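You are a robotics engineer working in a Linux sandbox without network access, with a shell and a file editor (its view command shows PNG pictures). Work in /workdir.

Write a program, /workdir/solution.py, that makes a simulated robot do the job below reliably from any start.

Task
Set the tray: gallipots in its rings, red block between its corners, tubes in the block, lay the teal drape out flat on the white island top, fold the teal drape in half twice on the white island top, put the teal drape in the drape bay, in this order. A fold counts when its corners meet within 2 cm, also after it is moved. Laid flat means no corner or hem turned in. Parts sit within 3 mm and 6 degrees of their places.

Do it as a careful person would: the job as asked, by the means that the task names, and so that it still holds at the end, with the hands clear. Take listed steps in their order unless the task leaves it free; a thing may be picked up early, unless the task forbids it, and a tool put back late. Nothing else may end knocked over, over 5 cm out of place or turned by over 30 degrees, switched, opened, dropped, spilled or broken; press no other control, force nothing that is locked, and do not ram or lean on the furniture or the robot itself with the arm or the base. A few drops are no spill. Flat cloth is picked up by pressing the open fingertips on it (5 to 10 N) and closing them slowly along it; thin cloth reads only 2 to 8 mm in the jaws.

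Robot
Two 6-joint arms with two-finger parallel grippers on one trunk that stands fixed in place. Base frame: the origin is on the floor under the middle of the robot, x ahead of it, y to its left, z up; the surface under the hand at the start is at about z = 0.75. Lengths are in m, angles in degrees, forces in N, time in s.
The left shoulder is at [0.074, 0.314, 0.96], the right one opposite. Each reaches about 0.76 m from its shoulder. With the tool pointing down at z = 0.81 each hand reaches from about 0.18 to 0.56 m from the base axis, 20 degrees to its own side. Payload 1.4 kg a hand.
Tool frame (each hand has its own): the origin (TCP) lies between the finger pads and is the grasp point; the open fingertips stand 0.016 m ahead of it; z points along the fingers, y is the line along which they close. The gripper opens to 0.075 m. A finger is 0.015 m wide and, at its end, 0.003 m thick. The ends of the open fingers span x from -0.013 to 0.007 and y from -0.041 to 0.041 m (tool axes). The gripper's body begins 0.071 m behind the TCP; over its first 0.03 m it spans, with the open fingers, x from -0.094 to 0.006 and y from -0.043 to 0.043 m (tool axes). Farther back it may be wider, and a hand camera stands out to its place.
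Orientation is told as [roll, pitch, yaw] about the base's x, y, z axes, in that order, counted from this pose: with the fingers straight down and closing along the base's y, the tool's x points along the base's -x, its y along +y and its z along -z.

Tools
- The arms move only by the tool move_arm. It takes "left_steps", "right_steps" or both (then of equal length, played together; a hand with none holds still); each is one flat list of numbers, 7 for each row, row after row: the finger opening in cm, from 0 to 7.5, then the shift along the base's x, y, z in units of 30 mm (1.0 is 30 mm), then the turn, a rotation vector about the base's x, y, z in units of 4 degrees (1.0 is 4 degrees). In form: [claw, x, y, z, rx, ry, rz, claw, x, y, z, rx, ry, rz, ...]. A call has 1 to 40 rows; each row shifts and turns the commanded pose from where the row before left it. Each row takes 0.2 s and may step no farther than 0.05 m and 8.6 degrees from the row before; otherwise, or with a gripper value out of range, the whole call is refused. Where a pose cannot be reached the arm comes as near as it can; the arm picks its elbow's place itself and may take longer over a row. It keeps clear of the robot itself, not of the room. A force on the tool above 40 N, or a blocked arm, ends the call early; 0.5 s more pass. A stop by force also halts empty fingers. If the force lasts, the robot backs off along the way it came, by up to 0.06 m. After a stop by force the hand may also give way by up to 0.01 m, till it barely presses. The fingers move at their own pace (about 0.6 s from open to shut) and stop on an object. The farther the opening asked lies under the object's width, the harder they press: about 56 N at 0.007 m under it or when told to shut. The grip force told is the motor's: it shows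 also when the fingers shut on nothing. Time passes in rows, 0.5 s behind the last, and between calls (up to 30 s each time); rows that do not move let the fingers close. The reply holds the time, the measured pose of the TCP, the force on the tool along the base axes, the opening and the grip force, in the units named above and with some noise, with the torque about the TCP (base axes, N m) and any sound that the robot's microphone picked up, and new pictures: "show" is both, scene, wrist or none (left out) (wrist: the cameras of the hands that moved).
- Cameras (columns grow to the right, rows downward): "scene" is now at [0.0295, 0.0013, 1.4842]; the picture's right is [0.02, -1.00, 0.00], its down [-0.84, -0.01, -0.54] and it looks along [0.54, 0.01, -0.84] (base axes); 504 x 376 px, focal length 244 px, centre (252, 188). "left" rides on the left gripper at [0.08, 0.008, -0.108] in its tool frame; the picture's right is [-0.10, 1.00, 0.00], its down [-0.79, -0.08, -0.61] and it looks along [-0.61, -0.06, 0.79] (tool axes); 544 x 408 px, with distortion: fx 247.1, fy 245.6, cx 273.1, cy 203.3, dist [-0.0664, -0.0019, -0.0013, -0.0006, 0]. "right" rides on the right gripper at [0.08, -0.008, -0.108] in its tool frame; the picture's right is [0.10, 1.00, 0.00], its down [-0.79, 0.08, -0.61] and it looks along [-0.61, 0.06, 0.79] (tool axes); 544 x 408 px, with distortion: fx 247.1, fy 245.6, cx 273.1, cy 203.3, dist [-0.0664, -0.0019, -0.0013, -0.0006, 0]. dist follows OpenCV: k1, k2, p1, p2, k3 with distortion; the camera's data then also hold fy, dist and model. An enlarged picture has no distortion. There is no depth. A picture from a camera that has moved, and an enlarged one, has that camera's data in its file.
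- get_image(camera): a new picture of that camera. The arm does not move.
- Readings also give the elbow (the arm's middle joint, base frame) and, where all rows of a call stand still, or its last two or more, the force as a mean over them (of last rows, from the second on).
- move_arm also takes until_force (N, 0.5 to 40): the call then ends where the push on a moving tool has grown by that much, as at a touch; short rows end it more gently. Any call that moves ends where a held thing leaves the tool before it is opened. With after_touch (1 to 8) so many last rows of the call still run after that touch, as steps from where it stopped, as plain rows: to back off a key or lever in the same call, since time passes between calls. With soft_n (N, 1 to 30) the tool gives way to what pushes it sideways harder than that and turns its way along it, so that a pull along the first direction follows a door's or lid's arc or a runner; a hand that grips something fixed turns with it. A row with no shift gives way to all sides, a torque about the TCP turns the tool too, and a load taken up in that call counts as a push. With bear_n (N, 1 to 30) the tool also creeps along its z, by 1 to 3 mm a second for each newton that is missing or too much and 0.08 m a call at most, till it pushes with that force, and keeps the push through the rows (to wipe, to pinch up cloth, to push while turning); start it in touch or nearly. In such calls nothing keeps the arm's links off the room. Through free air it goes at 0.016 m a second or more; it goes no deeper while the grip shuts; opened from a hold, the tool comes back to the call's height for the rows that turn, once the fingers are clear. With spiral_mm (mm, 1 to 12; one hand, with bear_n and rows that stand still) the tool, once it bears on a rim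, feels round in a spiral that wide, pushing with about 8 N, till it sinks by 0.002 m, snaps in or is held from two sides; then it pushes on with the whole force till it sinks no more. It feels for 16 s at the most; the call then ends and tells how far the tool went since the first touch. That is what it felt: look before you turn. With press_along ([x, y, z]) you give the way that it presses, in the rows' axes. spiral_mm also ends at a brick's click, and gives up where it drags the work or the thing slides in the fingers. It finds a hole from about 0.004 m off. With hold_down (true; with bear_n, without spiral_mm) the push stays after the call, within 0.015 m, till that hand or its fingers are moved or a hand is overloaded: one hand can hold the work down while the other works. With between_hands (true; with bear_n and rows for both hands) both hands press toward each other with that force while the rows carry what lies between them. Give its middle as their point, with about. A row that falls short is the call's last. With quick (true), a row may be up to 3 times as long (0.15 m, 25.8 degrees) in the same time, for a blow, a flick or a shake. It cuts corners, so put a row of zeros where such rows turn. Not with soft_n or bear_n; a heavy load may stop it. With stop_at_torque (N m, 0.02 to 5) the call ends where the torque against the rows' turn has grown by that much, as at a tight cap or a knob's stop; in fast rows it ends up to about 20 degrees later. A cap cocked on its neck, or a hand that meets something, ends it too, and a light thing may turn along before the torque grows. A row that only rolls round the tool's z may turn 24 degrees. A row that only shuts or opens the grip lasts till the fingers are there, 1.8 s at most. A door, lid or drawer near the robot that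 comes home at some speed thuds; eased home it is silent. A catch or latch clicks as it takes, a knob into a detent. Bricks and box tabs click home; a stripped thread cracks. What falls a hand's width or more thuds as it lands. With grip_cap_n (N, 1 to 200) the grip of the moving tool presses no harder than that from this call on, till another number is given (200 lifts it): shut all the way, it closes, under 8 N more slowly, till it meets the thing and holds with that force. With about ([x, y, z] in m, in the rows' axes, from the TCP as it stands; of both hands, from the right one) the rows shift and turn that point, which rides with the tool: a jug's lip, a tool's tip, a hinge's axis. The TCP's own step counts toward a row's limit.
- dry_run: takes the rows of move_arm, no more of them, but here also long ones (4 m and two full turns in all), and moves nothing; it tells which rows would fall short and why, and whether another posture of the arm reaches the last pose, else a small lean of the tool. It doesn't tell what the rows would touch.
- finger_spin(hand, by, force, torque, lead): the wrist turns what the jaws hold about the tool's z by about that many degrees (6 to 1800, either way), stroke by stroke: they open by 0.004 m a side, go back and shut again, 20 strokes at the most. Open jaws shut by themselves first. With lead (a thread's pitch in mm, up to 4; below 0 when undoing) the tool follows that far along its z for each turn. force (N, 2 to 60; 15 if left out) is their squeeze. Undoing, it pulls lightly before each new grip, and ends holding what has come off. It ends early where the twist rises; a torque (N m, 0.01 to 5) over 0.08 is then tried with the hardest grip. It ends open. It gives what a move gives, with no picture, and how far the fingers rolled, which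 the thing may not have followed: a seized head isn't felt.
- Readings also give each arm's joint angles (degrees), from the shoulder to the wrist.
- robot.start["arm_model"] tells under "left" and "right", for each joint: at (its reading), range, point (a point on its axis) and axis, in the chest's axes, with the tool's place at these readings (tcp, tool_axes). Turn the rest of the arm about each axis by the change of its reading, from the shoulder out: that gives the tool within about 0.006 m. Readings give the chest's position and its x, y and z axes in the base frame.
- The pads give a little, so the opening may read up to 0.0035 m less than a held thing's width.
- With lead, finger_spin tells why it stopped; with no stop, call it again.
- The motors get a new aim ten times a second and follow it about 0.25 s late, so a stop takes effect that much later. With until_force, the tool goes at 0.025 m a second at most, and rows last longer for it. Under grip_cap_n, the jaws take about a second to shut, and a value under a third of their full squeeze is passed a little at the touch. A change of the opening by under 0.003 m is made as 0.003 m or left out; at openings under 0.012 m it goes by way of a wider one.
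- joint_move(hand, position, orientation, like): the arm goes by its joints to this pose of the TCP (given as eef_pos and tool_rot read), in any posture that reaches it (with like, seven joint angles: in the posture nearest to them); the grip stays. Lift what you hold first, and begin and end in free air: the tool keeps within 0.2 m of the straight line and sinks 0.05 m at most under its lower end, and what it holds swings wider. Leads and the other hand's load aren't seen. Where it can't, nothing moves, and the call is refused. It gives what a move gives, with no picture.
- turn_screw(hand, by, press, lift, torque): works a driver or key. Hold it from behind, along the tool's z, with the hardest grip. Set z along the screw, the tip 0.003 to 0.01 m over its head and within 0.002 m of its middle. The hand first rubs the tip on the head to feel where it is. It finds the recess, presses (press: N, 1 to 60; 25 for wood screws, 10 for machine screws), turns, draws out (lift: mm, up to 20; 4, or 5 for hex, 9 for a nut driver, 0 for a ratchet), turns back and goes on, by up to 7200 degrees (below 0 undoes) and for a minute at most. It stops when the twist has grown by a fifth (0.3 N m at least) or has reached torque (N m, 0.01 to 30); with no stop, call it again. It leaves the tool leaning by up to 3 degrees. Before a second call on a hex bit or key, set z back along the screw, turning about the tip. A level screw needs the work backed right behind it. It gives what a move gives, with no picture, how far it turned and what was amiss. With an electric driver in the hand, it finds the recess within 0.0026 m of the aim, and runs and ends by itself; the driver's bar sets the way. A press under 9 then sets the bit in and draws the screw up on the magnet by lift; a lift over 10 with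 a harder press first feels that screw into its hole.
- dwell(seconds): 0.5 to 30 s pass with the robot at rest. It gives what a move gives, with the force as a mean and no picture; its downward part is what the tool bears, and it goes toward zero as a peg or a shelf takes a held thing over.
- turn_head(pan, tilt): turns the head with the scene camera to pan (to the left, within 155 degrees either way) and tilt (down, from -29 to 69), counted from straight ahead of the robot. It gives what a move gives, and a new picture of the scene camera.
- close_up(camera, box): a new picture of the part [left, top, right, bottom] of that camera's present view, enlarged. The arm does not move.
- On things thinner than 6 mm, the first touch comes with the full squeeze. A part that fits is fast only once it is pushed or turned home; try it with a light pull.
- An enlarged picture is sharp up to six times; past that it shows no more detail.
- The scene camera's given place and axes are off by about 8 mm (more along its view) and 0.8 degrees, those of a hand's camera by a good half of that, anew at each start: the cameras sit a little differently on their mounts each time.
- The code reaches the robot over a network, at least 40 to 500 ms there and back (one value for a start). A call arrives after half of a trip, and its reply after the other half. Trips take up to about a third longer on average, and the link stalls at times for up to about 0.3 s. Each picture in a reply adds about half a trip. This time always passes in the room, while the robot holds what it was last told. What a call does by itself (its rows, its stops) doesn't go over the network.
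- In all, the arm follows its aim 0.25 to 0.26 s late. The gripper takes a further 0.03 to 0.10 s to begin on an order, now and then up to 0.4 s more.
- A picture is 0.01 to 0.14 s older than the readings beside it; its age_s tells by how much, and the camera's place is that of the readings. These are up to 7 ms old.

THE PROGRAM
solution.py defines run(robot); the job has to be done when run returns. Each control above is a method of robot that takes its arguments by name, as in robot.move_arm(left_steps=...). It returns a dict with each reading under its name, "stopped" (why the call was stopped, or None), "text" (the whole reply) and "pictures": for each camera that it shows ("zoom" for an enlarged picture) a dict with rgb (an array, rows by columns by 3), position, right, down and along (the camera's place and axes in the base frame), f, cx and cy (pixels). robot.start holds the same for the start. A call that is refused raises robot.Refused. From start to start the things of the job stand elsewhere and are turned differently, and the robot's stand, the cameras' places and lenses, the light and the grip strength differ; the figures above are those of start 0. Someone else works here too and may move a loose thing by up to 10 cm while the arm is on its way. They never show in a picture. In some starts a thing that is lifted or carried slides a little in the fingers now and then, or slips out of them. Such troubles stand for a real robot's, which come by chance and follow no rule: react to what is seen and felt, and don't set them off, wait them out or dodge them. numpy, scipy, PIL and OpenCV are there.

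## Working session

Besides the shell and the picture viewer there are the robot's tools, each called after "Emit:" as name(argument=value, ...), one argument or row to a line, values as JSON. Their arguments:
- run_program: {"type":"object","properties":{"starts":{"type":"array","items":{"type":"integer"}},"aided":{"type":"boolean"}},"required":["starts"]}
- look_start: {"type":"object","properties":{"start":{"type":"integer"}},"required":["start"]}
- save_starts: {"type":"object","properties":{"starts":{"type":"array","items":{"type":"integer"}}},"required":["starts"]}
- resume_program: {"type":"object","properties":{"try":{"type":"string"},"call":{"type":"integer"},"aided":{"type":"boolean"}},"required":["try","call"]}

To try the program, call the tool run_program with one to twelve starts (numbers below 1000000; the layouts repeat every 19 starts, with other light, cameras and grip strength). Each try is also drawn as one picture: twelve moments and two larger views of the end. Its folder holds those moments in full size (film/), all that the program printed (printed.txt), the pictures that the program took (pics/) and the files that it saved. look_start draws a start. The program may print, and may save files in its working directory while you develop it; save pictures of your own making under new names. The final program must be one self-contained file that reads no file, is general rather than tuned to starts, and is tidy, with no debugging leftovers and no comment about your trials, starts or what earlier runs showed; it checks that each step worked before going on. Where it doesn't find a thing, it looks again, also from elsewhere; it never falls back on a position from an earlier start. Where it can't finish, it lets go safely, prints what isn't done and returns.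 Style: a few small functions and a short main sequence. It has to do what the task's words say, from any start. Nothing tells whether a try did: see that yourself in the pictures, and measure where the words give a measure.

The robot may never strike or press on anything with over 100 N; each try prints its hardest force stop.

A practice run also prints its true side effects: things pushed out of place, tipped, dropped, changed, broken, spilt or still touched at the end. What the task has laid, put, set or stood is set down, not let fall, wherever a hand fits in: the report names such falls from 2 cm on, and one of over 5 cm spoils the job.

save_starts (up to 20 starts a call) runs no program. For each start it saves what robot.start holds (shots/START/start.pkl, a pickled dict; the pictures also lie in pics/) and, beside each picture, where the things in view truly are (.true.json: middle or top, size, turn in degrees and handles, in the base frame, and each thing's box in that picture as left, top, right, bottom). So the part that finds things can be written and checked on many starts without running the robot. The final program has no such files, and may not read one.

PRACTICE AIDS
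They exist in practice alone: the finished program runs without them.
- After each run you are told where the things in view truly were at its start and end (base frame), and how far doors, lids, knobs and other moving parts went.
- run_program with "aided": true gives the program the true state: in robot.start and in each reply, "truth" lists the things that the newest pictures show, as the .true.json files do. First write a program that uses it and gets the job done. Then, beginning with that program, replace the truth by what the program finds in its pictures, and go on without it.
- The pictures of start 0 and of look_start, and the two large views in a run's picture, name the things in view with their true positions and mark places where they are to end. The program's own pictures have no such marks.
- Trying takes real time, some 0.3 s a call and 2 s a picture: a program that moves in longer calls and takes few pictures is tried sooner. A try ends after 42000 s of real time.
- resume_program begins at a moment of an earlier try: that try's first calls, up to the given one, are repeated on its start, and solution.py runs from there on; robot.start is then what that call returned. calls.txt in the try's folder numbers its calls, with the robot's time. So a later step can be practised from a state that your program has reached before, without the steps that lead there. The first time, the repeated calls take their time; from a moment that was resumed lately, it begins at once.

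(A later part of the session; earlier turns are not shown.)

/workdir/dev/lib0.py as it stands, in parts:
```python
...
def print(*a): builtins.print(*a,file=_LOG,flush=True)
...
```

```bash
cd /workdir && cat tmp/vm.py tmp/g.sh r.sh b.sh; ls runs/070_start2 runs/070_start2/film; grep -v -E "clearance" runs/070_start2/log.txt | cut -c1-220 | tail -70
```

```text
# vm.py cols scale run:n run:n ... (n may be 'z' for all scene zooms after call 24, 'last')
exec(open('/workdir/tmp/dev.py').read())
cols,sc=int(sys.argv[1]),float(sys.argv[2]); ims=[]
for a in sys.argv[3:]:
    run,ns=a.split(':'); run=glob.glob(f'/workdir/runs/{run.replace("_","_start")}')[0].split('/')[-1]
    for n in ns.split(','):
        V=views(run)
        if n=='z': L=[k for k in V if k>24 and lv(run,k).d['side'] is None and lv(run,k).lens[0,0]>300]
        elif n=='w': L=[k for k in V if k>24 and lv(run,k).d['side']]
        elif n[0]=='-': L=[V[int(n)]]
        else: L=[int(n)]
        for k in L:
            im=cv2.resize(bgr(lv(run,k)),None,fx=sc,fy=sc,interpolation=cv2.INTER_AREA); cv2.putText(im,f'{a.split(":")[0]}#{k}',(3,12),0,0.42,(0,0,255)); ims.append(im)
tile(ims,cols)
#!/bin/bash
# g.sh RUN [pattern to drop]
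cd /workdir; for d in runs/$1*; do echo "== ${d#runs/}"; grep -E "^(DRAPE|NOTE)|reach,|stopped|left the" $d/log.txt | grep -v -E "NOTE probe|${2:-zzzz}" | sed -E "s/ \| .* (stopped in|left hand out|right hand out)/ \1/; s/\{'top_z': ([0-9.]*), 'lies_open': /\1 /; s/NOTE //; s/array|np.float64//g; s/approached as far as the arm can: //; s/; the commanded pose.*//; s/[][(),}]/ /g; s/ +/ /g; s/\b0\.([0-9])/.\1/g" | uniq | cut -c1-170; done
#!/bin/bash
# resume build: r.sh 065_2:fold1,065_0:flat files...
cd /workdir; python3 - "$1" <<'PY'
import sys,base64,pickle,re
L=[]
for item in sys.argv[1].split(','):
    r,d=item.split(':'); r=r.replace('_','_start')
    st=pickle.load(open(f'runs/{r}/{d}.pkl','rb')); st['name']=d
    st['time']=float(re.search(rf"^{st['n']} ([0-9.]+)",open(f'runs/{r}/calls.txt').read(),re.M).group(1))
    L.append(base64.b64encode(pickle.dumps(st))); print(r,d,'call',st['n'],st['time'])
open('tmp/state.py','w').write(f'STATE={L!r}\n')
PY
shift; ./b.sh tmp/state.py "$@"
#!/bin/bash
# development build: parts + debug hooks + experiment
cd /workdir; cat dev/p[0-9]_*.py dev/dbg.py "$@" > solution.py; python3 -m py_compile solution.py && date
runs/070_start2:
bay.pkl
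cal.pkl
calls.txt
film
film.png
flat.pkl
fold1.pkl
fold2.pkl
log.txt
pics
printed.txt
solution.py
turned.pkl
view_000.pkl
view_002.pkl
view_003.pkl
view_005.pkl
view_007.pkl
view_009.pkl
view_011.pkl
view_014.pkl
view_016.pkl
view_018.pkl
view_020.pkl
view_022.pkl
view_023.pkl
view_032.pkl
view_033.pkl
view_035.pkl
view_041.pkl
view_055.pkl
view_056.pkl
view_061.pkl
view_062.pkl
view_064.pkl
view_065.pkl
view_066.pkl
view_067.pkl
view_069.pkl
view_075.pkl
view_080.pkl
view_084.pkl
view_086.pkl
view_088.pkl
view_090.pkl
view_091.pkl
view_093.pkl
view_094.pkl
view_096.pkl
view_097.pkl
view_104.pkl
view_105.pkl
view_110.pkl
view_111.pkl
view_112.pkl
view_113.pkl
view_124.pkl
view_125.pkl
view_126.pkl
view_127.pkl
view_129.pkl
view_135.pkl
view_140.pkl
view_144.pkl
view_146.pkl
view_148.pkl
view_150.pkl
view_151.pkl
view_153.pkl
view_154.pkl
view_156.pkl
view_157.pkl
view_162.pkl
view_163.pkl
view_168.pkl
view_169.pkl
view_170.pkl
view_171.pkl
view_173.pkl
view_179.pkl
view_181.pkl
view_183.pkl
view_185.pkl
view_187.pkl
view_192.pkl
view_195.pkl
view_196.pkl
view_202.pkl
view_203.pkl
view_208.pkl
view_209.pkl

runs/070_start2/film:
00_0s.png
01_36s.png
02_63s.png
03_98s.png
04_135s.png
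05_170s.png
06_189s.png
07_242s.png
08_293s.png
09_342s.png
10_361s.png
11_385s.png
NOTE closer 0.0385
#158 move_arm t=288.1 | l n=1 at [ 0.3076 -0.0912  0.7815] err [-0.3  0.4 -0.6][ 0.   0.   0.1 -0.   0.   0. ] F[ 0.5  0.3 -1.1] w=0.0025 g=43.5 
#159 move_arm t=290.1 | l n=7 at [ 0.3085 -0.0899  0.7667] err [ 0.6  1.6 -3.4][-0.2  0.4  0.2 -0.5 -0.2 -0.4] F[ 0.5 -0.1  4.4] w=0.0025 g=43.9 
#160 move_arm t=291.0 | r n=1 at [ 0.2945 -0.241   0.7867] err [1.2 0.7 2.2][ 0.1 -0.5 -0.2  0.3 -0.   0.1] F[ 3.3  0.8 -2. ] w=0.0026 g=59.9 
#161 move_arm t=293.2 | r n=7 at [ 0.2899 -0.2438  0.7686] err [-3.4 -2.  -3.8][-0.1  0.6  0.6 -0.6  0.2 -0.5] F[-1.8 -0.4  1.2] w=0.0026 g=60.3 
NOTE probe down
#162 get_image t=None {'camera': 'scene'} taken
DRAPE [[283, -237, 787], [318, -263, 751], [270, -268, 751], [278, -242, 755]] {'top_z': 0.79, 'lies_open': 0.27}
#163 close_up t=None {'camera': 'scene', 'box': [270, 196, 354, 258]}
#164 move_arm t=294.6 | l n=3 at [ 0.3099 -0.0898  0.7735] err [ 1.3  0.  -1. ][-0.1  0.2  0.  -0.4 -0.1 -0.3] F[ 0.7 -0.6 -2.8] w=0.0357 g=0.2 | r n=3 at [ 0.2892 -0.2454  0.7768] err [-0.8 -1.6  0.1][-0.2 -0.2  0.3 -0.
#165 move_arm t=296.2 | l n=5 at [ 0.3122 -0.0903  0.8657] err [ 2.3 -0.5  2.2][-0.2 -0.2 -0.  -0.3  0.1  0.1] F[ 0.3  0.1 -2.5] w=0.0357 g=0.0 | r n=5 at [ 0.29   -0.2429  0.8669] err [-0.1  1.6 -0.2][ 0.4  0.1 -0.  -0.
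#166 move_arm t=300.5 | r n=18 at [ 0.1688 -0.5295  0.9374] err [-1.2  0.5 -2.5][-0.3  0.2  0.5 -0.3 -0.2 -0.4] F[-0.1  1.6 -0.2] w=0.0356 g=0.1 
#167 move_arm t=306.0 | l n=24 at [0.1689 0.5311 0.9401] err [-1.   1.1  0.1][-0.2  0.1 -0.2  0.1  0.2  0.1] F[ 1.9  2.2 -0.3] w=0.0357 g=0.0 
#168 turn_head t=307.2 {'pan': -6, 'tilt': 58}
#169 close_up t=None {'camera': 'scene', 'box': [245, 175, 339, 245]}
NOTE sides [201. 207. 178. 165.]
DRAPE [[283, -242, 775], [319, -264, 751], [271, -270, 751], [281, -243, 752]] {'top_z': 0.785, 'lies_open': 0.27}
NOTE fold2 [[2, 1, 23], [38, -21, -1], [-10, -27, -1]] max 48
DUMP fold2 at call 169
#170 turn_head t=308.4 {'pan': -6, 'tilt': 58}
#171 close_up t=None {'camera': 'scene', 'box': [245, 175, 339, 245]}
#172 move_arm t=313.0 | r n=19 at [ 0.2793 -0.2774  0.8323] err [-0.7 -0.4  1.6][-0.2 -0.6  0.1  0.5 -0.2 -0.4] F[ 2.8 -2.5  0.4] w=0.0646 g=0.1 
#173 get_image t=None {'camera': 'right'} taken
#174 move_arm t=314.3 | r n=3 at [ 0.2936 -0.2599  0.7773] err [ 0.3  0.3 -0.5][ 0.1  0.1  0.1 -0.3  0.2  0.5] F[-1.  -2.3  1.6] w=0.0646 g=0.0 
#175 move_arm t=316.3 | r n=7 at [ 0.2906 -0.2608  0.7678] err [-2.6 -0.5  2.2][-0.1 -0.5 -0.   1.1 -0.2  0. ] F[-2.5  0.8 19.4] w=0.0642 g=0.0 
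#176 move_arm t=318.6 | r n=7 at [ 0.291  -0.2615  0.7639] err [ 0.5 -0.8 -1.9][-0.1  0.4  0.2 -0.8  0.1 -0.3] F[1.4 1.  8.2] w=0.003 g=55.0 
#177 move_arm t=319.5 | r n=2 at [ 0.2908 -0.2607  0.7768] err [ 0.3  0.  -0.8][ 0.   0.4 -0.2  0.1  0.1  0. ] F[ 2.   1.  -3.7] w=0.003 g=55.9 
NOTE gather right 0.003 lean 10
#178 move_arm t=324.6 | l n=22 at [ 0.2812 -0.0537  0.8268] err [-2.5  3.4 -2. ][0.2 0.1 0.  0.9 0.4 0. ] F[1.3 0.5 0.8] w=0.0647 g=0.1 
#179 get_image t=None {'camera': 'left'} taken
#180 move_arm t=326.0 | l n=3 at [ 0.2629 -0.0391  0.9068] err [ 1.8 -0.9  3.3][-0.2 -0.3 -0.2 -0.1 -0.1 -0. ] F[ 0.5  1.  -2.8] w=0.0647 g=0.2 
#181 get_image t=None {'camera': 'left'} taken
#182 move_arm t=327.3 | l n=3 at [ 0.2819 -0.0764  0.8295] err [-1.4  1.  -1.2][ 0.1 -0.1  0.5 -0.2  0.1  0.3] F[-3.4  4.5  0.5] w=0.0647 g=0.0 
#183 get_image t=None {'camera': 'left'} taken
#184 move_arm t=328.6 | l n=2 at [ 0.2753 -0.068   0.8683] err [ 0.6 -0.2 -0.3][-0.   0.1 -0.  -0.1  0.1 -0.1] F[-1.1  3.5 -2.2] w=0.0647 g=0.1 
#185 get_image t=None {'camera': 'left'} taken
#186 move_arm t=329.7 | l n=2 at [ 0.2856 -0.0768  0.8317] err [-0.2  0.8 -0.1][-0.1 -0.   0.   0.2 -0.2 -0.1] F[-3.3  2.6  0.9] w=0.0647 g=0.1 
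#187 get_image t=None {'camera': 'left'} taken
#188 move_arm t=331.2 | l n=3 at [ 0.3008 -0.0908  0.7805] err [0.2 4.5 3.2][-0.2 -0.3 -0.3  1.5  0.3 -0. ] F[-4.3  8.8  2.1] w=0.0646 g=0.1 
#189 move_arm t=333.2 | l n=7 at [ 0.2994 -0.0914  0.7657] err [-1.1  3.9  0.4][-0.  -0.2  0.2  0.8  0.2 -0.1] F[ 0.1  5.8 14.6] w=0.0645 g=0.2 
#190 move_arm t=340.2 | l n=7 at [ 0.2974 -0.0993  0.7644] err [-2.  -8.1 -1.1][ 0.   0.1  0.3 -1.9 -1.8  0.7] F[ 1.5 -3.7 10.2] w=0.0064 g=6.0 
#191 move_arm t=341.5 | l n=3 at [ 0.3011 -0.1     0.7784] err [ 1.7 -8.7  0.8][ 0.   0.1 -0.3 -1.6 -0.9  0.3] F[-1.6  0.7 -0.8] w=0.0036 g=59.7 
NOTE gather left 0.0036 lean 15
#192 get_image t=None {'camera': 'scene'} taken
DRAPE [[287, -246, 791], [314, -270, 752], [271, -266, 773], [287, -244, 765]] {'top_z': 0.799, 'lies_open': 0.22}
#193 move_arm t=345.5 | l n=12 at [ 0.4223 -0.0945  0.9934] err [-2.7 -5.6  0.2][ 0.2 -0.2  0.4 -0.9 -1.1  0.4] F[ 4.7 -8.   2.4] w=0.0036 g=60.0 | r n=12 at [ 0.4207 -0.2578  0.9952] err [ 0.2  3.  -0.4][ 0.   0.2 -0.2 
#194 move_arm t=350.6 cpu=1.6 | l n=15 at [0.5424 0.2207 0.9829] err [ 0.1 -1.9 -1.4][ 0.   0.4 -0.4  0.2 -0.6  0.2] F[-8.2  0.  -3.7] w=0.0036 g=60.0 | r n=15 at [0.535  0.0561 0.9823] err [-1.9  4.4  1.5][ 0.2  0.2 -0.
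NOTE probe over
#195 get_image t=None {'camera': 'scene'} taken
DRAPE [[521, 66, 1000], [517, 201, 807], [519, 49, 973], [537, 69, 979]] {'top_z': 1.013, 'lies_open': 0.12}
#196 close_up t=None {'camera': 'scene', 'box': [150, 118, 248, 191]}
#197 move_arm t=355.5 cpu=1.1 | l n=15 at [0.4355 0.22   0.7905] err [ 1.  -3.6  0.6][-0.1  0.1 -0.1 -0.3 -1.3  0.1] F[-2.6 -0.9  1.9] w=0.0036 g=60.3 | r n=15 at [0.4395 0.0569 0.7949] err [4.2 5.2 4.1][-0.1 -0.6  0.2 -
#198 move_arm t=356.3 | l n=1 at [0.4341 0.2183 0.783 ] err [-1.5 -1.6 -0.8][ 0.3  0.3 -0.4  0.6 -0.   0. ] F[-2.7  0.3  1.9] w=0.0036 g=60.1 
#199 move_arm t=358.3 | l n=7 at [0.4336 0.2215 0.767 ] err [-1.9  1.5 -4.9][-0.2  0.7  0.3 -0.4  0.  -0.2] F[-2.4 -1.5  2.1] w=0.0036 g=59.9 
#200 move_arm t=359.0 | r n=1 at [0.4385 0.0598 0.7853] err [-0.2  1.5  1. ][ 0.1 -0.1 -0.  -0.1 -0.1  0.1] F[-0.4  0.5  0.7] w=0.0029 g=54.7 
#201 move_arm t=361.0 | r n=7 at [0.4383 0.0566 0.7683] err [-0.3 -1.6 -4. ][ 0.1  0.1  0.7 -0.7  0.5 -0.4] F[-0.4  0.3  6. ] w=0.0029 g=55.5 
NOTE probe down
#202 get_image t=None {'camera': 'scene'} taken
DRAPE [[435, 67, 783], [534, 184, 764], [419, 50, 763], [437, 70, 758]] {'top_z': 0.798, 'lies_open': 0.21}
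#203 close_up t=None {'camera': 'scene', 'box': [164, 162, 248, 225]}
#204 move_arm t=372.0 | l n=3 at [0.4345 0.2236 0.7745] err [ 0.9  2.  -1.7][-0.3  0.6 -0.6  0.5 -0.1 -0.6] F[ 0.9 -1.5 -0.1] w=0.0364 g=0.1 | r n=3 at [0.438  0.0539 0.7721] err [-0.3 -2.7 -4.5][ 0.   0.4  0.2 -0.1  0.6
#205 move_arm t=373.8 | l n=5 at [0.4356 0.2244 0.8644] err [ 1.4  1.1 -0.2][-0.1  0.2 -0.3  0.1  0.1 -0.1] F[-0.3  1.2 -4.1] w=0.0364 g=0.1 | r n=5 at [0.4378 0.0527 0.8543] err [ 0.5 -0.4 -7.4][-0.   1.  -0.3 -0.2  0.2
#206 move_arm t=379.3 | r n=24 at [ 0.1671 -0.5326  0.9397] err [-2.9 -2.6 -0.4][ 0.   0.3 -0.2 -0.   1.2 -0.3] F[ 3.9 -3.6  1.5] w=0.0364 g=0.1 
#207 move_arm t=383.5 | l n=18 at [0.1692 0.5311 0.9391] err [-0.7  1.1 -0.9][-0.2  0.3 -0.1 -0.1  0.  -0.3] F[ 2.5  1.3 -1.1] w=0.0364 g=0.0 
#208 turn_head t=384.6 {'pan': -6, 'tilt': 58}
#209 close_up t=None {'camera': 'scene', 'box': [154, 154, 238, 217]}
NOTE sides [191. 172. 173. 155.]
DRAPE [[426, 69, 776], [535, 183, 763], [421, 46, 761], [440, 67, 758]] {'top_z': 0.804, 'lies_open': 0.21}
NOTE bay [[-14, 2, 18], [95, 116, 5], [-19, -21, 3]] max 178
DUMP bay at call 209
```

```bash
cd /workdir && python3 tmp/vm.py 4 0.62 070_2:67,113,127,157,171,196,209 070_4:z >/dev/null; python3 - <<'E'
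from PIL import Image
print(Image.open('/workdir/tmp/m.png').size)
E
grep -E "DUMP" runs/070_start4/log.txt runs/070_start2/log.txt runs/070_start14/log.txt runs/070_start11/log.txt
```

```text
(1348, 1771)
runs/070_start4/log.txt:DUMP cal at call 21
runs/070_start4/log.txt:DUMP flat at call 62
runs/070_start4/log.txt:DUMP fold1 at call 117
runs/070_start4/log.txt:DUMP turned at call 131
runs/070_start4/log.txt:DUMP fold2 at call 178
runs/070_start4/log.txt:DUMP bay at call 212
runs/070_start2/log.txt:DUMP cal at call 21
runs/070_start2/log.txt:DUMP flat at call 65
runs/070_start2/log.txt:DUMP fold1 at call 111
runs/070_start2/log.txt:DUMP turned at call 125
runs/070_start2/log.txt:DUMP fold2 at call 169
runs/070_start2/log.txt:DUMP bay at call 209
runs/070_start14/log.txt:DUMP cal at call 21
runs/070_start14/log.txt:DUMP flat at call 64
runs/070_start14/log.txt:DUMP fold1 at call 110
runs/070_start14/log.txt:DUMP turned at call 124
runs/070_start11/log.txt:DUMP cal at call 21
runs/070_start11/log.txt:DUMP flat at call 59
runs/070_start11/log.txt:DUMP fold1 at call 105
runs/070_start11/log.txt:DUMP turned at call 121
```

View /workdir/tmp/m.png

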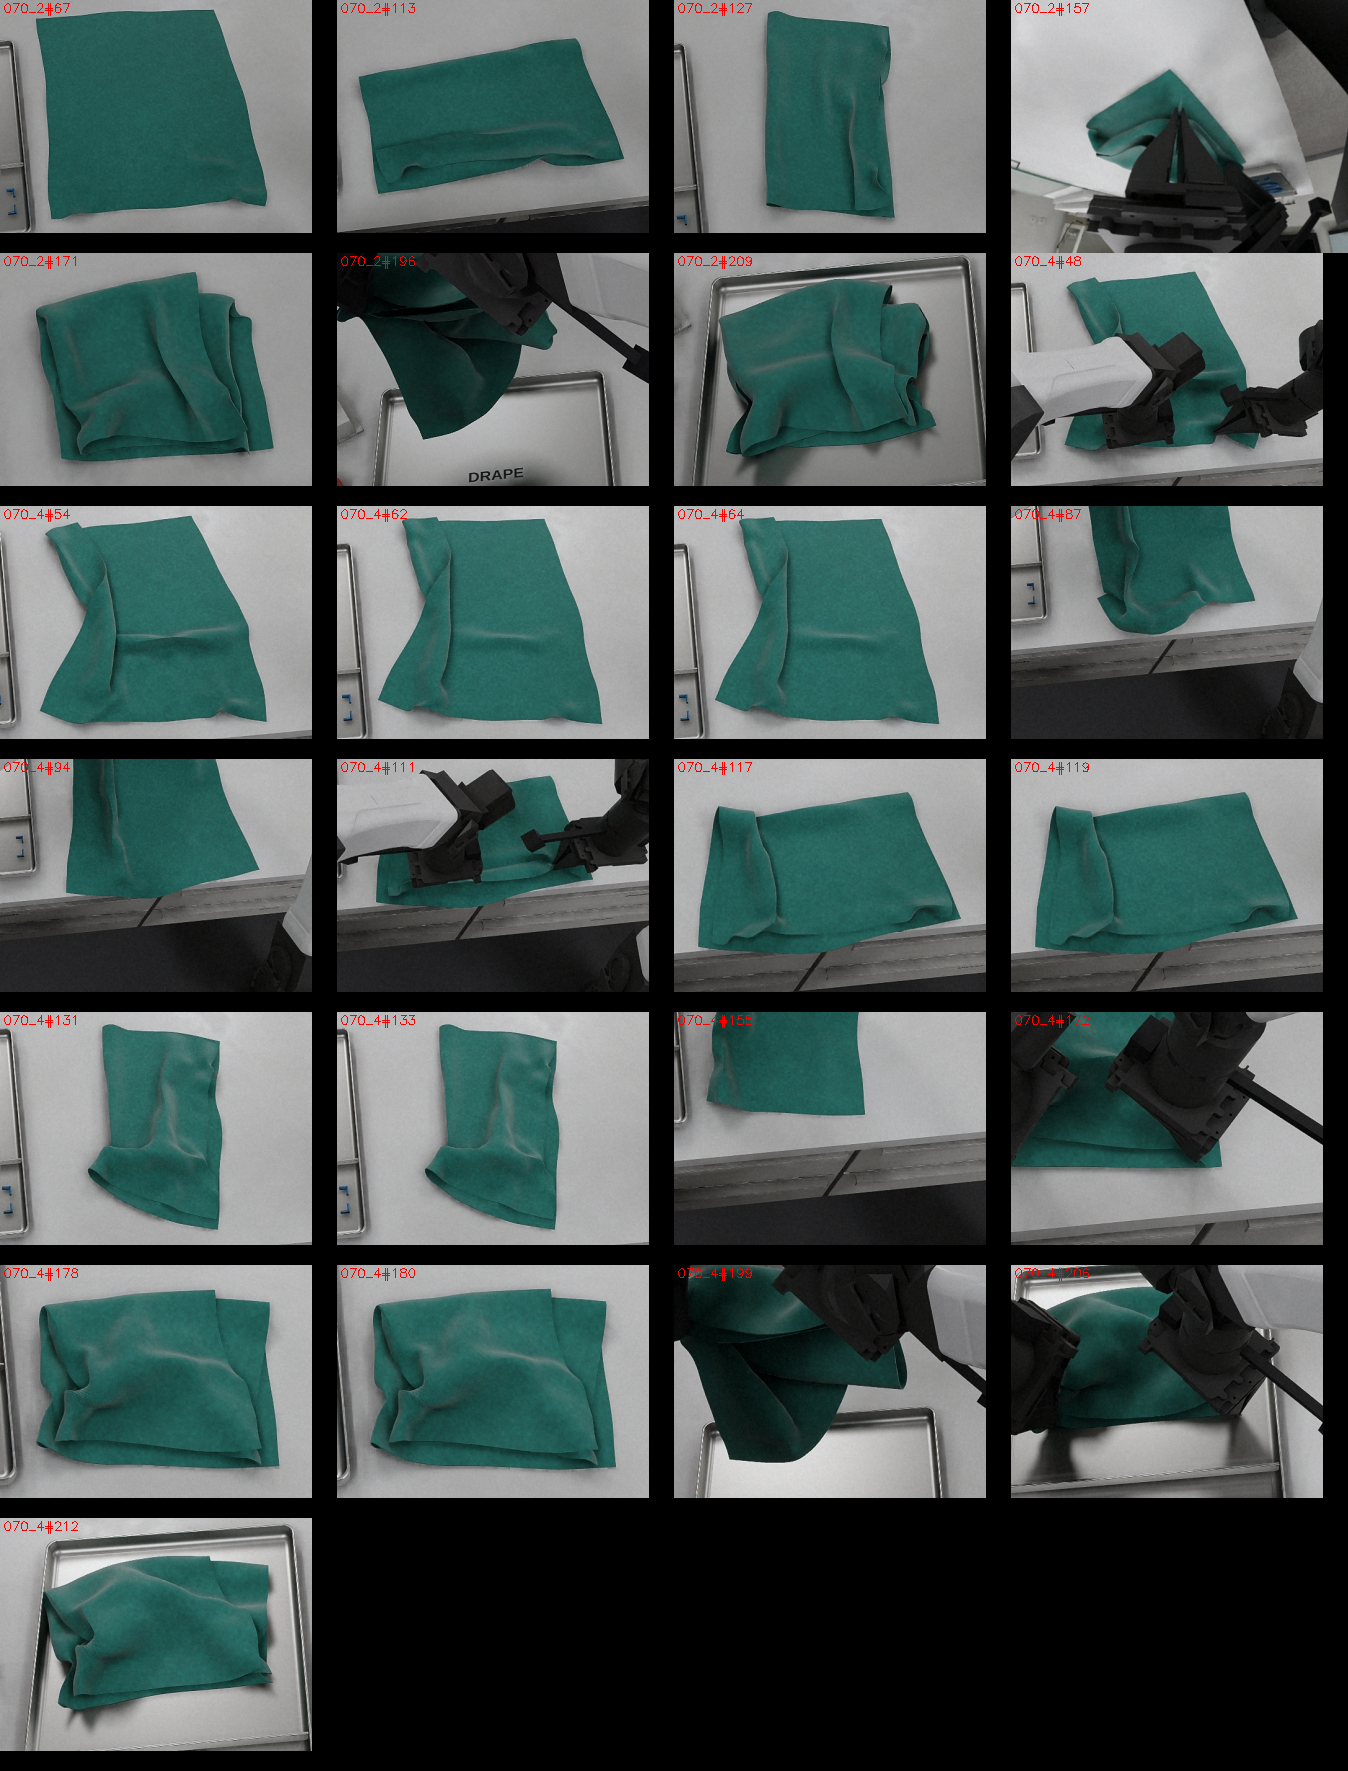

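```bash
cd /workdir && for d in runs/065*; do echo "== $d"; grep -E "^NOTE (flat|fold|turn|iron|bay|packet|FAILED)|DUMP" $d/log.txt | sed 's/NOTE //; s/DUMP [a-z0-9]* at call/@/' | tr '\n' ' ' | cut -c1-700; echo; done; sed -n '/^def tip_over/,$p' tmp/p5_065.py | sed -n '1,22p'; sed -n '/^def fold_once/,$p' tmp/p5_065.py
```

```text
== runs/065_start0
@ 21 flat [[-1, 350, -8], [5, 357, 0]] max 357 @ 64 fold1 [[-5, -17, 18], [-1, -2, 4]] max 25 @ 103 turned [[-16, 1, 18], [-2, 0, 4]] max 24 @ 119 fold2 [[-17, -20, 3], [-3, -1, 19], [-25, -9, 6]] max 28 @ 167 ironed [[-17, -20, 1], [13, -5, 13], [-15, -14, 5]] max 35 @ 182 @ 202 bay [[-26, 22, 0], [-14, 6, 14], [-29, 42, 1]] max 51 @ 227 

== runs/065_start10
@ 21 flat [[2, 347, 2], [5, 355, 0]] max 355 @ 62 fold1 [[5, -1, 3], [3, 9, 17]] max 19 @ 101 turned [[-1, -6, 3], [9, -3, 17]] max 19 @ 117 fold2 [[1, -7, 5], [-2, -25, 0], [-25, -14, 12]] max 31 @ 160 ironed [[4, -7, 3], [-1, -30, 0], [-20, -17, 7]] max 30 @ 176 FAILED Failed('the folded drape could not be brought beside its bay') [('run', 1732), ('run', 1753), ('cloth_chain', 1750), ('<lambda>', 1748), ('turn_packet', 1587)] 

== runs/065_start11
@ 21 flat [[6, 349, 0], [11, 356, 0]] max 356 @ 62 fold1 [[20, -23, 0], [-14, 5, 3]] max 30 @ 101 turned [[-17, -25, 0], [0, 13, 4]] max 30 @ 117 fold2 [[-12, -23, 1], [8, 4, 13], [-37, -20, 10]] max 51 @ 165 ironed [[-12, -25, 0], [47, 19, 7], [-38, -24, 5]] max 95 @ 183 @ 203 bay [[-25, 10, 2], [39, -31, 33], [-21, 62, 5]] max 114 @ 230 

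== runs/065_start14
@ 21 flat [[-25, 323, 0], [4, 356, 0]] max 356 @ 62 fold1 [[43, -49, 29], [0, 33, 21]] max 71 @ 101 turned [[-37, -54, 27], [32, 5, 20]] max 70 @ 117 FAILED Failed("the drape's hem could not be picked up") [('run', 1732), ('run', 1753), ('cloth_chain', 1750), ('<lambda>', 1748), ('fold_again', 1528), ('scoop', 1285)] 

== runs/065_start2
@ 21 flat [[-3, 353, 0], [1, 356, 0]] max 356 @ 65 fold1 [[3, 0, 3], [-5, 2, 16]] max 16 @ 104 turned [[-1, -6, 3], [0, 6, 16]] max 17 @ 120 fold2 [[-5, -13, 1], [4, -17, 0], [-28, -13, 7]] max 33 @ 205 ironed [[-3, -13, 0], [5, -21, 0], [-21, -19, 5]] max 28 @ 221 @ 251 bay [[-14, 4, 1], [-23, 5, 0], [-19, 36, 5]] max 41 @ 276 

== runs/065_start3
@ 25 flat [[-26, 336, 0], [-28, 356, 0]] max 357 @ 68 fold1 [[28, -17, 6], [-79, 20, 3]] max 81 @ 107 turned [[-12, -32, 1], [17, 82, 2]] max 83 @ 123 FAILED Slipped("the drape's hem was not where it had been seen") [('run', 1732), ('run', 1753), ('cloth_chain', 1750), ('<lambda>', 1748), ('fold_again', 1528), ('scoop', 1261), ('look_at_hem', 1253)] 

== runs/065_start4
@ 21 flat [[-20, 339, -2], [-13, 355, 0]] max 355 @ 57 fold1 [[1, -13, 18], [5, 7, 5]] max 22 @ 96 turned [[-12, -1, 18], [7, -3, 6]] max 21 @ 110 FAILED Failed("the drape is out of the left arm's reach") [('run', 1732), ('run', 1753), ('cloth_chain', 1750), ('<lambda>', 1748), ('fold_again', 1528), ('scoop', 1264), ('ease', 1238)] 

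== runs/065_start9
@ 21 flat [[-4, 336, 12], [-1, 357, 1]] max 357 @ 57 fold1 [[-8, -1, 2], [-8, 8, 15]] max 18 @ 96 turned [[-2, 7, 2], [7, 8, 15]] max 18 @ 112 fold2 [[-1, 2, 2], [13, 2, 0], [3, 23, 10]] max 25 @ 165 ironed [[-1, 2, 2], [15, 1, 0], [8, 22, 9]] max 25 @ 180 FAILED Failed('the folded drape could not be brought beside its bay') [('run', 1732), ('run', 1753), ('cloth_chain', 1750), ('<lambda>', 1748), ('turn_packet', 1587)] 

def tip_over(rig, holds):
    """Leaves a hem that has been carried over: the rear fingers tip it forward."""
    way = holds[0].inward
    set_down(rig, holds, way, [0.008, 0.02, 0.032], CLOTH)
    for hold in holds:
        hold.aside, hold.roll = -np.sign(hold.arm.pose[:3, 1] @ way) * hold.arm.opening / 2, 6
    arc = np.outer([0, 0.014, 0.028, 0.04], way) + np.outer([0.016, 0.016, 0.009, 0.005], UP)
    carry(rig, {hold: hold.foot + arc for hold in holds}, speed=0.05)
    carry(rig, {hold: [hold.foot + (way + UP) * 0.04, hold.foot + UP * 0.1] for hold in holds})
    rest(rig, rig.arms)


def rest(rig, arms):
    for arm in arms[::-1]:
        rig.travel({arm: rest_pose(arm)})


# ---------------------------------------------------------------- sliding the drape under the fingertips

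def easiest(arm, poses, other=NO_BALLS, force=0):
    """The first of some lists of poses that the arm takes at ease, else the least awkward one."""
    best = (np.inf, None)
def fold_once(rig, tray):
    left, right, across, way = near_corners(rig)
    holds = [Hold(rig.left, left, across, 0.015, way, -1, lean=15), Hold(rig.right, right, -across, 0.015, way, -1)]
    for hold in holds[::-1]:
        scoop(rig, hold, 1, 0.028, 10)
    holds[0].lean = max(holds[0].lean, 15)
    fold(rig, holds, DRAPE[0], tray[0, 3] + 0.125, (0.55, 0.35))


def took_both_layers(rig, hold):
    """Lifts the corner a little, and tells whether bare table shows where it lay."""
    carry(rig, {hold: [hold.start + UP * 0.05 + hold.inward * 0.025]}, [12], speed=0.06)
    view = rig.look(hold.arm)
    spots = hold.corner + grid_of([0.006, 0.012, 0.018], [0.006, 0.012, 0.018], 0) @ [hold.inward, hold.along, UP]
    log('NOTE layers', view.sample(teal_mask(view).astype(np.float32), spots).mean(), view.n); corners()
    return view.sample(teal_mask(view).astype(np.float32), spots).mean() < 0.4


def fold_again(rig, tray):
    for bite in (0.034, 0.042, 0.05, 0.042, 0.05):
        left, right, across, way = near_corners(rig)
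        corner = Hold(rig.right, right, -across, 0.022, way, 1)
        scoop(rig, corner, 5.5, bite, 20)
        if took_both_layers(rig, corner):
            break
        carry(rig, {corner: [corner.start + UP * 0.02]}, speed=0.06)
        let_go(rig, [corner], CLOTH)
    else:
        raise Failed("the drape's lower layer could not be picked up")
    corner.lean = 25
    carry(rig, {corner: [corner.start + UP * 0.015]}, speed=0.06)
    crease = Hold(rig.left, left, across, 0.012, way, -1, lean=20)
    scoop(rig, crease, 5.5, 0.03, 14)
    corner.lean, crease.lean = 5, 25
    fold(rig, [crease, corner], DRAPE[1], max(0.425, tray[0, 3] + 0.1), (1, 0))


def iron(rig):
    """Pins the packet at its crease and strokes the top layer out over the corners."""
    left, right, corner, _ = four_corners(survey_drape(rig))
    way, across = unit(corner - right), unit(left - right)
    pin = right + way * 0.025 + across * 0.055
    touch_cloth(rig, rig.left, fingertip_poses(rig.left, [pin], NO_BALLS, 35)[0], 10)
    slide_cloth(rig, rig.right, corner - way * 0.045 + across * 0.022, way * 0.05, 2)
    lift_fingers(rig, [rig.left])
    rest(rig, rig.arms)


def right_rim(tray):
    return placed(tray, TRAY_RIM)[:, 1].min()


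def turn_strip(rig, tray):
    """Slides the folded drape round under both hands, so that its crease faces the tray."""
    corners, rim = four_corners(survey_drape(rig)), right_rim(tray)
    knots = np.array([[*corners.mean(0)[:2], heading([1, -1, -1, 1] @ corners) - 90],
                      [0.422, rim - 0.232, -30], [0.45, rim - 0.21, -60], [0.462, rim - 0.165, -93]])
    path = np.vstack([knots[0], *(np.linspace(a, b, 4)[1:] for a, b in zip(knots, knots[1:]))])
    poses, other = {}, NO_BALLS
    for arm, spot, lean in zip(rig.arms, ([-0.078, 0.03, 0], [0.06, -0.125, 0]), (30, 10)):
        tips = [placed(upright(level(place, CLOTH), place[2]), spot) for place in path]
        first, *poses[arm] = fingertip_poses(arm, tips, other, lean)
        other = arm.hull(arm.solve(poses[arm][-1])[0] + arm.offsets)
        touch_cloth(rig, arm, first, 4, 0)
    rig.move(poses, speed=0.08, push=-4 * UP)
    lift_fingers(rig, rig.arms)
    rest(rig, rig.arms)


def turn_packet(rig, tray):
    """Slides the packet round under the open fingers till its last crease lies beside the bay."""
    arm, rim, left_to_turn = rig.right, right_rim(tray), -90
    x = min(placed(tray, BAY)[0], 0.06 + np.sqrt(0.57 ** 2 - (0.365 - rim) ** 2))
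    for _ in range(8):
        corners = four_corners(survey_drape(rig))
        middle, yaw = corners.mean(0), heading([-1, -1, 1, 1] @ corners + np.cross([1, -1, -1, 1] @ corners, UP))
        left_to_turn += wrapped(-yaw - left_to_turn, 90)
        spin = np.clip(left_to_turn, -55, 55)
        goal = np.array([x, rim - (0.128 if spin == left_to_turn else 0.165), CLOTH])
        log('NOTE twist', middle, round(left_to_turn, 1), goal)
        if abs(left_to_turn) < 8 and apart(middle, goal) < 0.015:
            return
        tips = [level(middle + (goal - middle) * part, CLOTH + 0.003) for part in (0, 0.3, 1)]
        poses = easiest(arm, ([tip_pose(tip, arm.bearing(goal) + yaw + spin * part, lean)
                               for tip, part in zip(tips, (-0.5, 0, 0.5))]
                              for lean in (0, 12, 24, 36) for yaw in (0, -20, 20)), rig.hull_beside(arm), 10)
        touch_cloth(rig, arm, poses[0], 10, OPEN)
        rig.move({arm: poses[1:]}, speed=0.06, push=-10 * UP)
        lift_fingers(rig, [arm])
        rest(rig, [arm])
        left_to_turn -= 0.7 * spin
    raise Failed("the folded drape could not be brought beside its bay")


def stow(rig, tray):
    """Takes the packet by its crease and draws it over the rim into the bay."""
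    near, _, _, far = corners = four_corners(survey_drape(rig))
    along, width = unit(far - near), side_lengths(corners)[[0, 2]].mean()
    hold = Hold(rig.left, (near + far) / 2, np.zeros(3), 0, np.cross(along, UP), 1, lean=20)
    scoop(rig, hold, 6, 0.035, 12)
    probe(rig, 'held')
    end = placed(tray, BAY + [0, width / 2 - hold.taken + 0.012, 0])
    hold.inward = -tray[:3, 1]
    carry(rig, {hold: [hold.start + UP * 0.06, level([end[0], hold.start[1] + 0.04], TOP + 0.1)]}, [12, 30], speed=0.08)
    probe(rig, 'up')
    carry(rig, {hold: end + np.outer([0.1, 0.03, 0], hold.inward) + np.outer([0.09, 0.05, 0.02], UP)},
          [30, 18, 6], speed=0.08)
    let_go(rig, [hold], FLOOR + 0.002)
```

```bash
cd /workdir && python3 tmp/vm.py 3 0.8 065_2:65,104,205 065_10:62,101,160 065_9:57,96,165 065_0:64,103,167 >/dev/null
```

```text
(no output)
```

View /workdir/tmp/m.png

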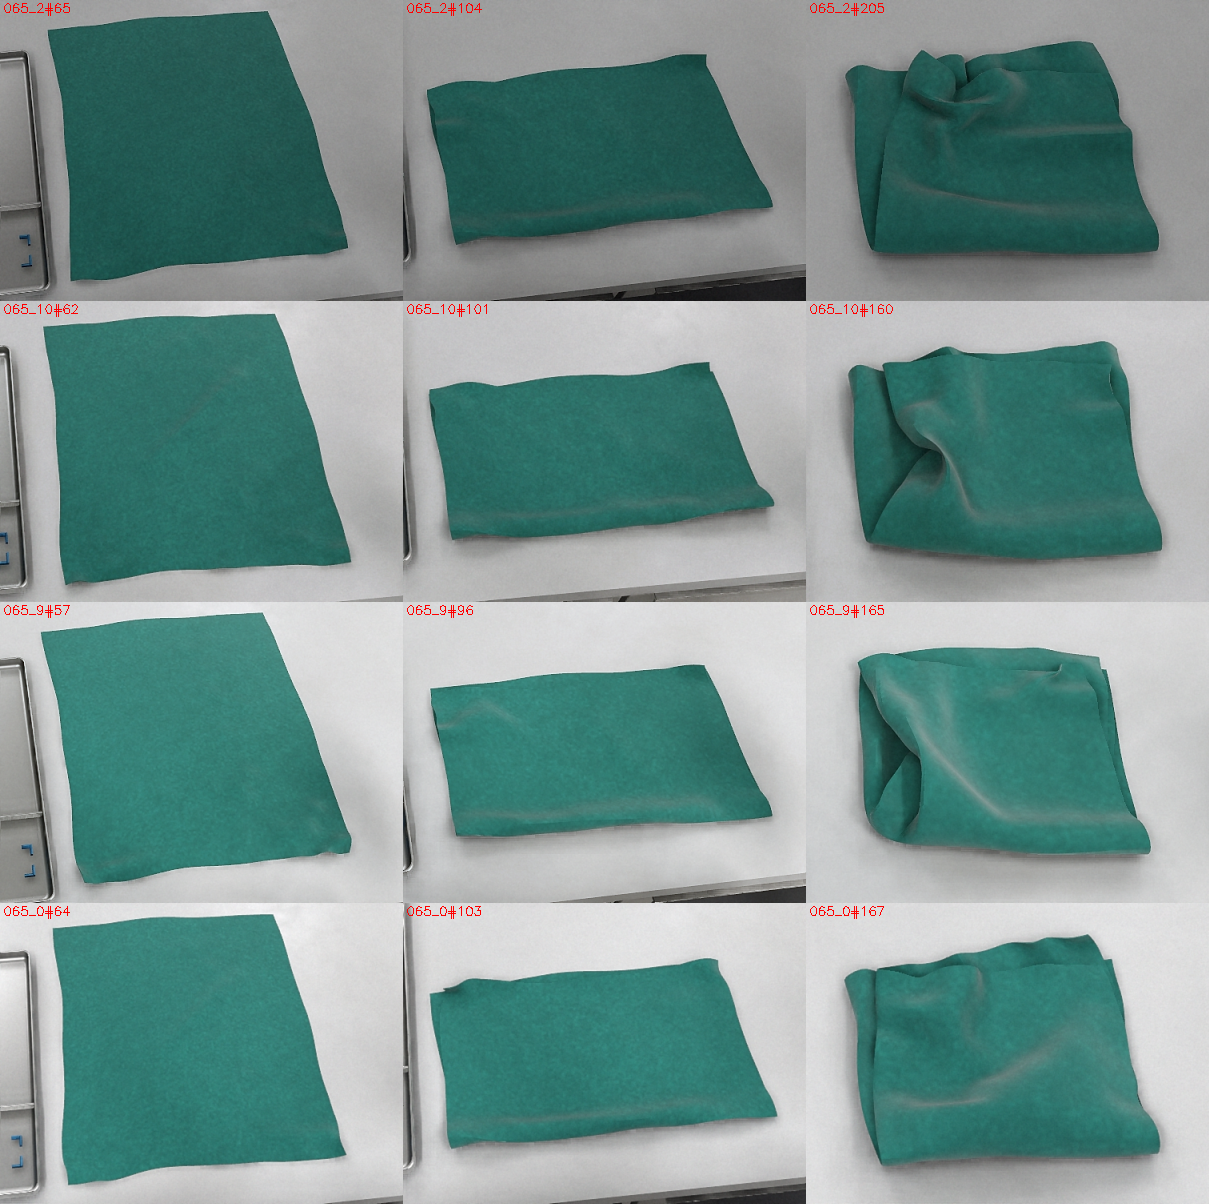

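```bash
cd /workdir && cp dev/p5_drape.py tmp/p5_070.py && cp tmp/p5_065.py dev/p5_drape.py && sed -n '1,/^def tip_over/p' dev/p5_drape.py | diff - <(sed -n '1,/^def rest/p' tmp/p5_070.py) | grep '^<' ; sed -n '/^def spread/,/^def fold_once/p' dev/p5_drape.py | grep -v '^$' | sed -n '5,8p;33,200p'; cat dev/x0.py | sed -n '1,45p'
```

```text
< LEANS, ROLLS = np.arange(-35, 51, 5), np.arange(-42, 91, 6)
< def set_down(rig, holds, way, widths, surface):
<     """Sets the hem down, and opens the fingers towards the side where it is to fall."""
<     aims = {}
<             lower = rig.press(hold.arm, pose, 4)
<             log('NOTE touch', hold.arm.side, round(lower, 4), (hold.arm.pose - pose)[:2, 3], 'roll', np.degrees(np.arcsin(pose[:3, 2] @ way)).round(), 'lean', np.degrees(np.arcsin(pose[:3, 2] @ np.cross(way, UP))).round())
<             if abs(lower) < 0.006:
<         hold.foot, closing = level(hold.tip, surface), pose[:3, 1] * np.sign(pose[:3, 1] @ way)
<         opened = [shifted(hold.arm.pose, closing * width / 2 + UP * (0.004 + max(0, -closing[2]) * width))
<                   for width in widths]
<         aims[hold.arm] = hold.arm.aims(opened, np.zeros(3))
< 
< 
< def let_go(rig, holds, surface=TOP):
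<     """Leaves a hem lying the way that it was picked up."""
<     set_down(rig, holds, -holds[0].inward, [0.012, 0.026, 0.04], surface)
< def tip_over(rig, holds):
    inward = np.cross(across, UP)
    holds = [Hold(rig.left, left, -across, 0.03, inward, -1), Hold(rig.right, right, across, 0.03, inward, -1)]
    for hold in holds:
        scoop(rig, hold, 1, 0.029, 10)
    """The drape's near corners, the way from left to right, and the way to its far end."""
    left, right, far_right, far_left = four_corners(survey_drape(rig))
    way = unit(far_left + far_right - left - right)
    return left, right, np.cross(way, UP), way
def landing_places(holds, free, shares):
    """Where the fingertips go for the held corners to meet the free ones, without stretching the hem."""
    ends = [level(free[hold] + hold.along * hold.reach - hold.inward * (hold.taken + 0.003), TOP) for hold in holds]
    excess = max(0, apart(*ends) - apart(holds[0].start, holds[1].start) + 0.004)
    log('NOTE closer', round(excess, 4))
    return {hold: end + hold.along * excess * share for hold, end, share in zip(holds, ends, shares)}
def fold(rig, holds, length, far, shares):
    """Lifts a held hem till the opposite one is drawn in to `far`, and lays its corners on that one's."""
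    way, near = holds[0].inward, np.mean([hold.corner[0] for hold in holds])
    ahead, half, high = 0.225 - near, length / 2 - 0.03, length + 0.28 - far
    rise = np.outer([0, ahead, ahead, ahead + 0.02], way) + np.outer([0.06, half, high, half], UP)
    carry(rig, {hold: hold.start + hold.along * 0.002 + rise for hold in holds})
    free, seen = {hold: hold.corner + way * (far + 0.02 - near) for hold in holds}, set()
    for hold in holds:
        hold.roll = -12
    for stages in ([], [(0.5, 0.68), (0.27, 0.44)], [(0.1, 0.24)]):
        if stages:
            carry(rig, {hold: end + half * np.array(stages) @ [-way, UP]
                        for hold, end in landing_places(holds, free, shares).items()}, speed=0.1)
        for hold in holds[::-1]:
            corner = sight_corner(teal_outline(rig.look(hold.arm)), free[hold], hold.along, -way, 0.06)
            note_free(hold, corner, free)
            if corner is not None:
                for other in set(holds) - seen - {hold}:
                    free[other] = free[other] + corner - free[hold]
                free[hold] = corner
                seen.add(hold)
    ends = landing_places(holds, free, shares)
    carry(rig, {hold: [end + UP * 0.02] for hold, end in ends.items()}, speed=0.08)
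    rig.settle({hold.arm: shifted(hold.arm.pose, end + UP * 0.018 - hold.tip) for hold, end in ends.items()}, 0.0015, 2)
    tip_over(rig, holds)
def fold_once(rig, tray):
def best_hold(rig,arm,tips,inward,roll,force=5):
    best=None
    for side in (1,-1):
        h=Hold(arm,tips[0],np.cross(UP,inward),0,inward,side)
        try: lean,_=h.ease(tips,roll,rig.hull_beside(arm),[roll],force)
        except Failed: continue
        cost=abs(lean)+max(arm.strain(h.pose(t,lean,roll)) for t in tips)+abs(wrapped(heading(inward)+90*side-arm.bearing(tips[0])))/10
        if best is None or cost<best[0]: best=(cost,h,lean)
    if best is None: raise Failed('out of reach')
    return best[1:]
def land(rig,arm,pose,force,opening):
    arm.opening=opening; rig.travel({arm:backed(pose,0.05)})
    for _ in range(3):
        if abs(rig.press(arm,pose,force))<0.004: break
def stroke(rig,arm,anchor,way,z,length=0.07,force=5,tilt=-1.5,pat=True,first=0.012):
    anchor=level(anchor,z); h,lean=best_hold(rig,arm,[anchor,anchor+way*length/2],-way,tilt)
    land(rig,arm,h.pose(anchor+way*first/2,lean,tilt),force,first)
    ws=np.linspace(first,length,9)[1:]
    poses=[h.pose(anchor+way*w/2-UP*np.sin(np.radians(tilt))*w/2,lean,tilt) for w in ws]
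    rig.play({arm:arm.aims(poses,-force*UP)},{arm:ws})
    if pat: rig.move({arm:[h.pose(anchor+way*length/2+UP*0.003,lean,5)]},push=-force*UP)
    lift_fingers(rig,[arm]); rest(rig,[arm])
def pat(rig,arm,p,force=8):
    touch_cloth(rig,arm,fingertip_poses(arm,[p],rig.hull_beside(arm))[0],force); lift_fingers(rig,[arm]); rest(rig,[arm])
def local_corner(rig,arm,guess,a,b):
    """outline corner in the arm's own frame; a, b = ways of its sides"""
    tip=level(guess+(a+b)*0.02,TOP); h,lean=best_hold(rig,arm,[tip],unit(a+b),0)
    arm.opening=OPEN; rig.travel({arm:backed(h.pose(tip,lean,0),0.08)})
    c=sight_corner(teal_outline(rig.look(arm)),guess,a,b,0.04)
    rig.zoom(guess+(a+b)*0.015+np.array([[.05,.05,0],[-.05,-.05,0],[.05,-.05,0],[-.05,.05,0]]),arm)
    log('NOTE local',None if c is None else ((c-guess)*1000).round()); return guess if c is None else c
def pinch_move(rig,arm,p,line,shift,z,opening=0.04,force=8):
    p=level(p,z); h,lean=best_hold(rig,arm,[p,p+shift],-line,0,force)
    pose=h.pose(p,lean,0); land(rig,arm,pose,force,opening)
    ws=np.r_[np.arange(opening-0.006,0.0115,-0.006),0]
    rig.play({arm:arm.aims([pose]*len(ws),-force*UP)},{arm:ws})
    rig.move({arm:[shifted(pose,UP*0.012),shifted(pose,shift+UP*0.012)]},speed=0.04,learn=False); log('NOTE pinch',arm.width); corners(rig)
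    rig.press(arm,shifted(pose,shift),3)
    ws=[0.012,0.026,opening]; rig.play({arm:arm.aims([shifted(arm.pose,UP*0.001)]*3,np.zeros(3))},{arm:ws})
    lift_fingers(rig,[arm]); rest(rig,[arm])
def grab_corner(rig,hold,inside=0.014,force=12,opening=0.06):
    arm=hold.arm; arm.opening=opening; view=look_at_hem(rig,hold,0)
    for _ in range(4):
        tip=level(hold.corner+(hold.along+hold.inward)*inside,TOP)
        lean,_=hold.ease([tip],0,rig.hull_beside(arm),[0],force)
```

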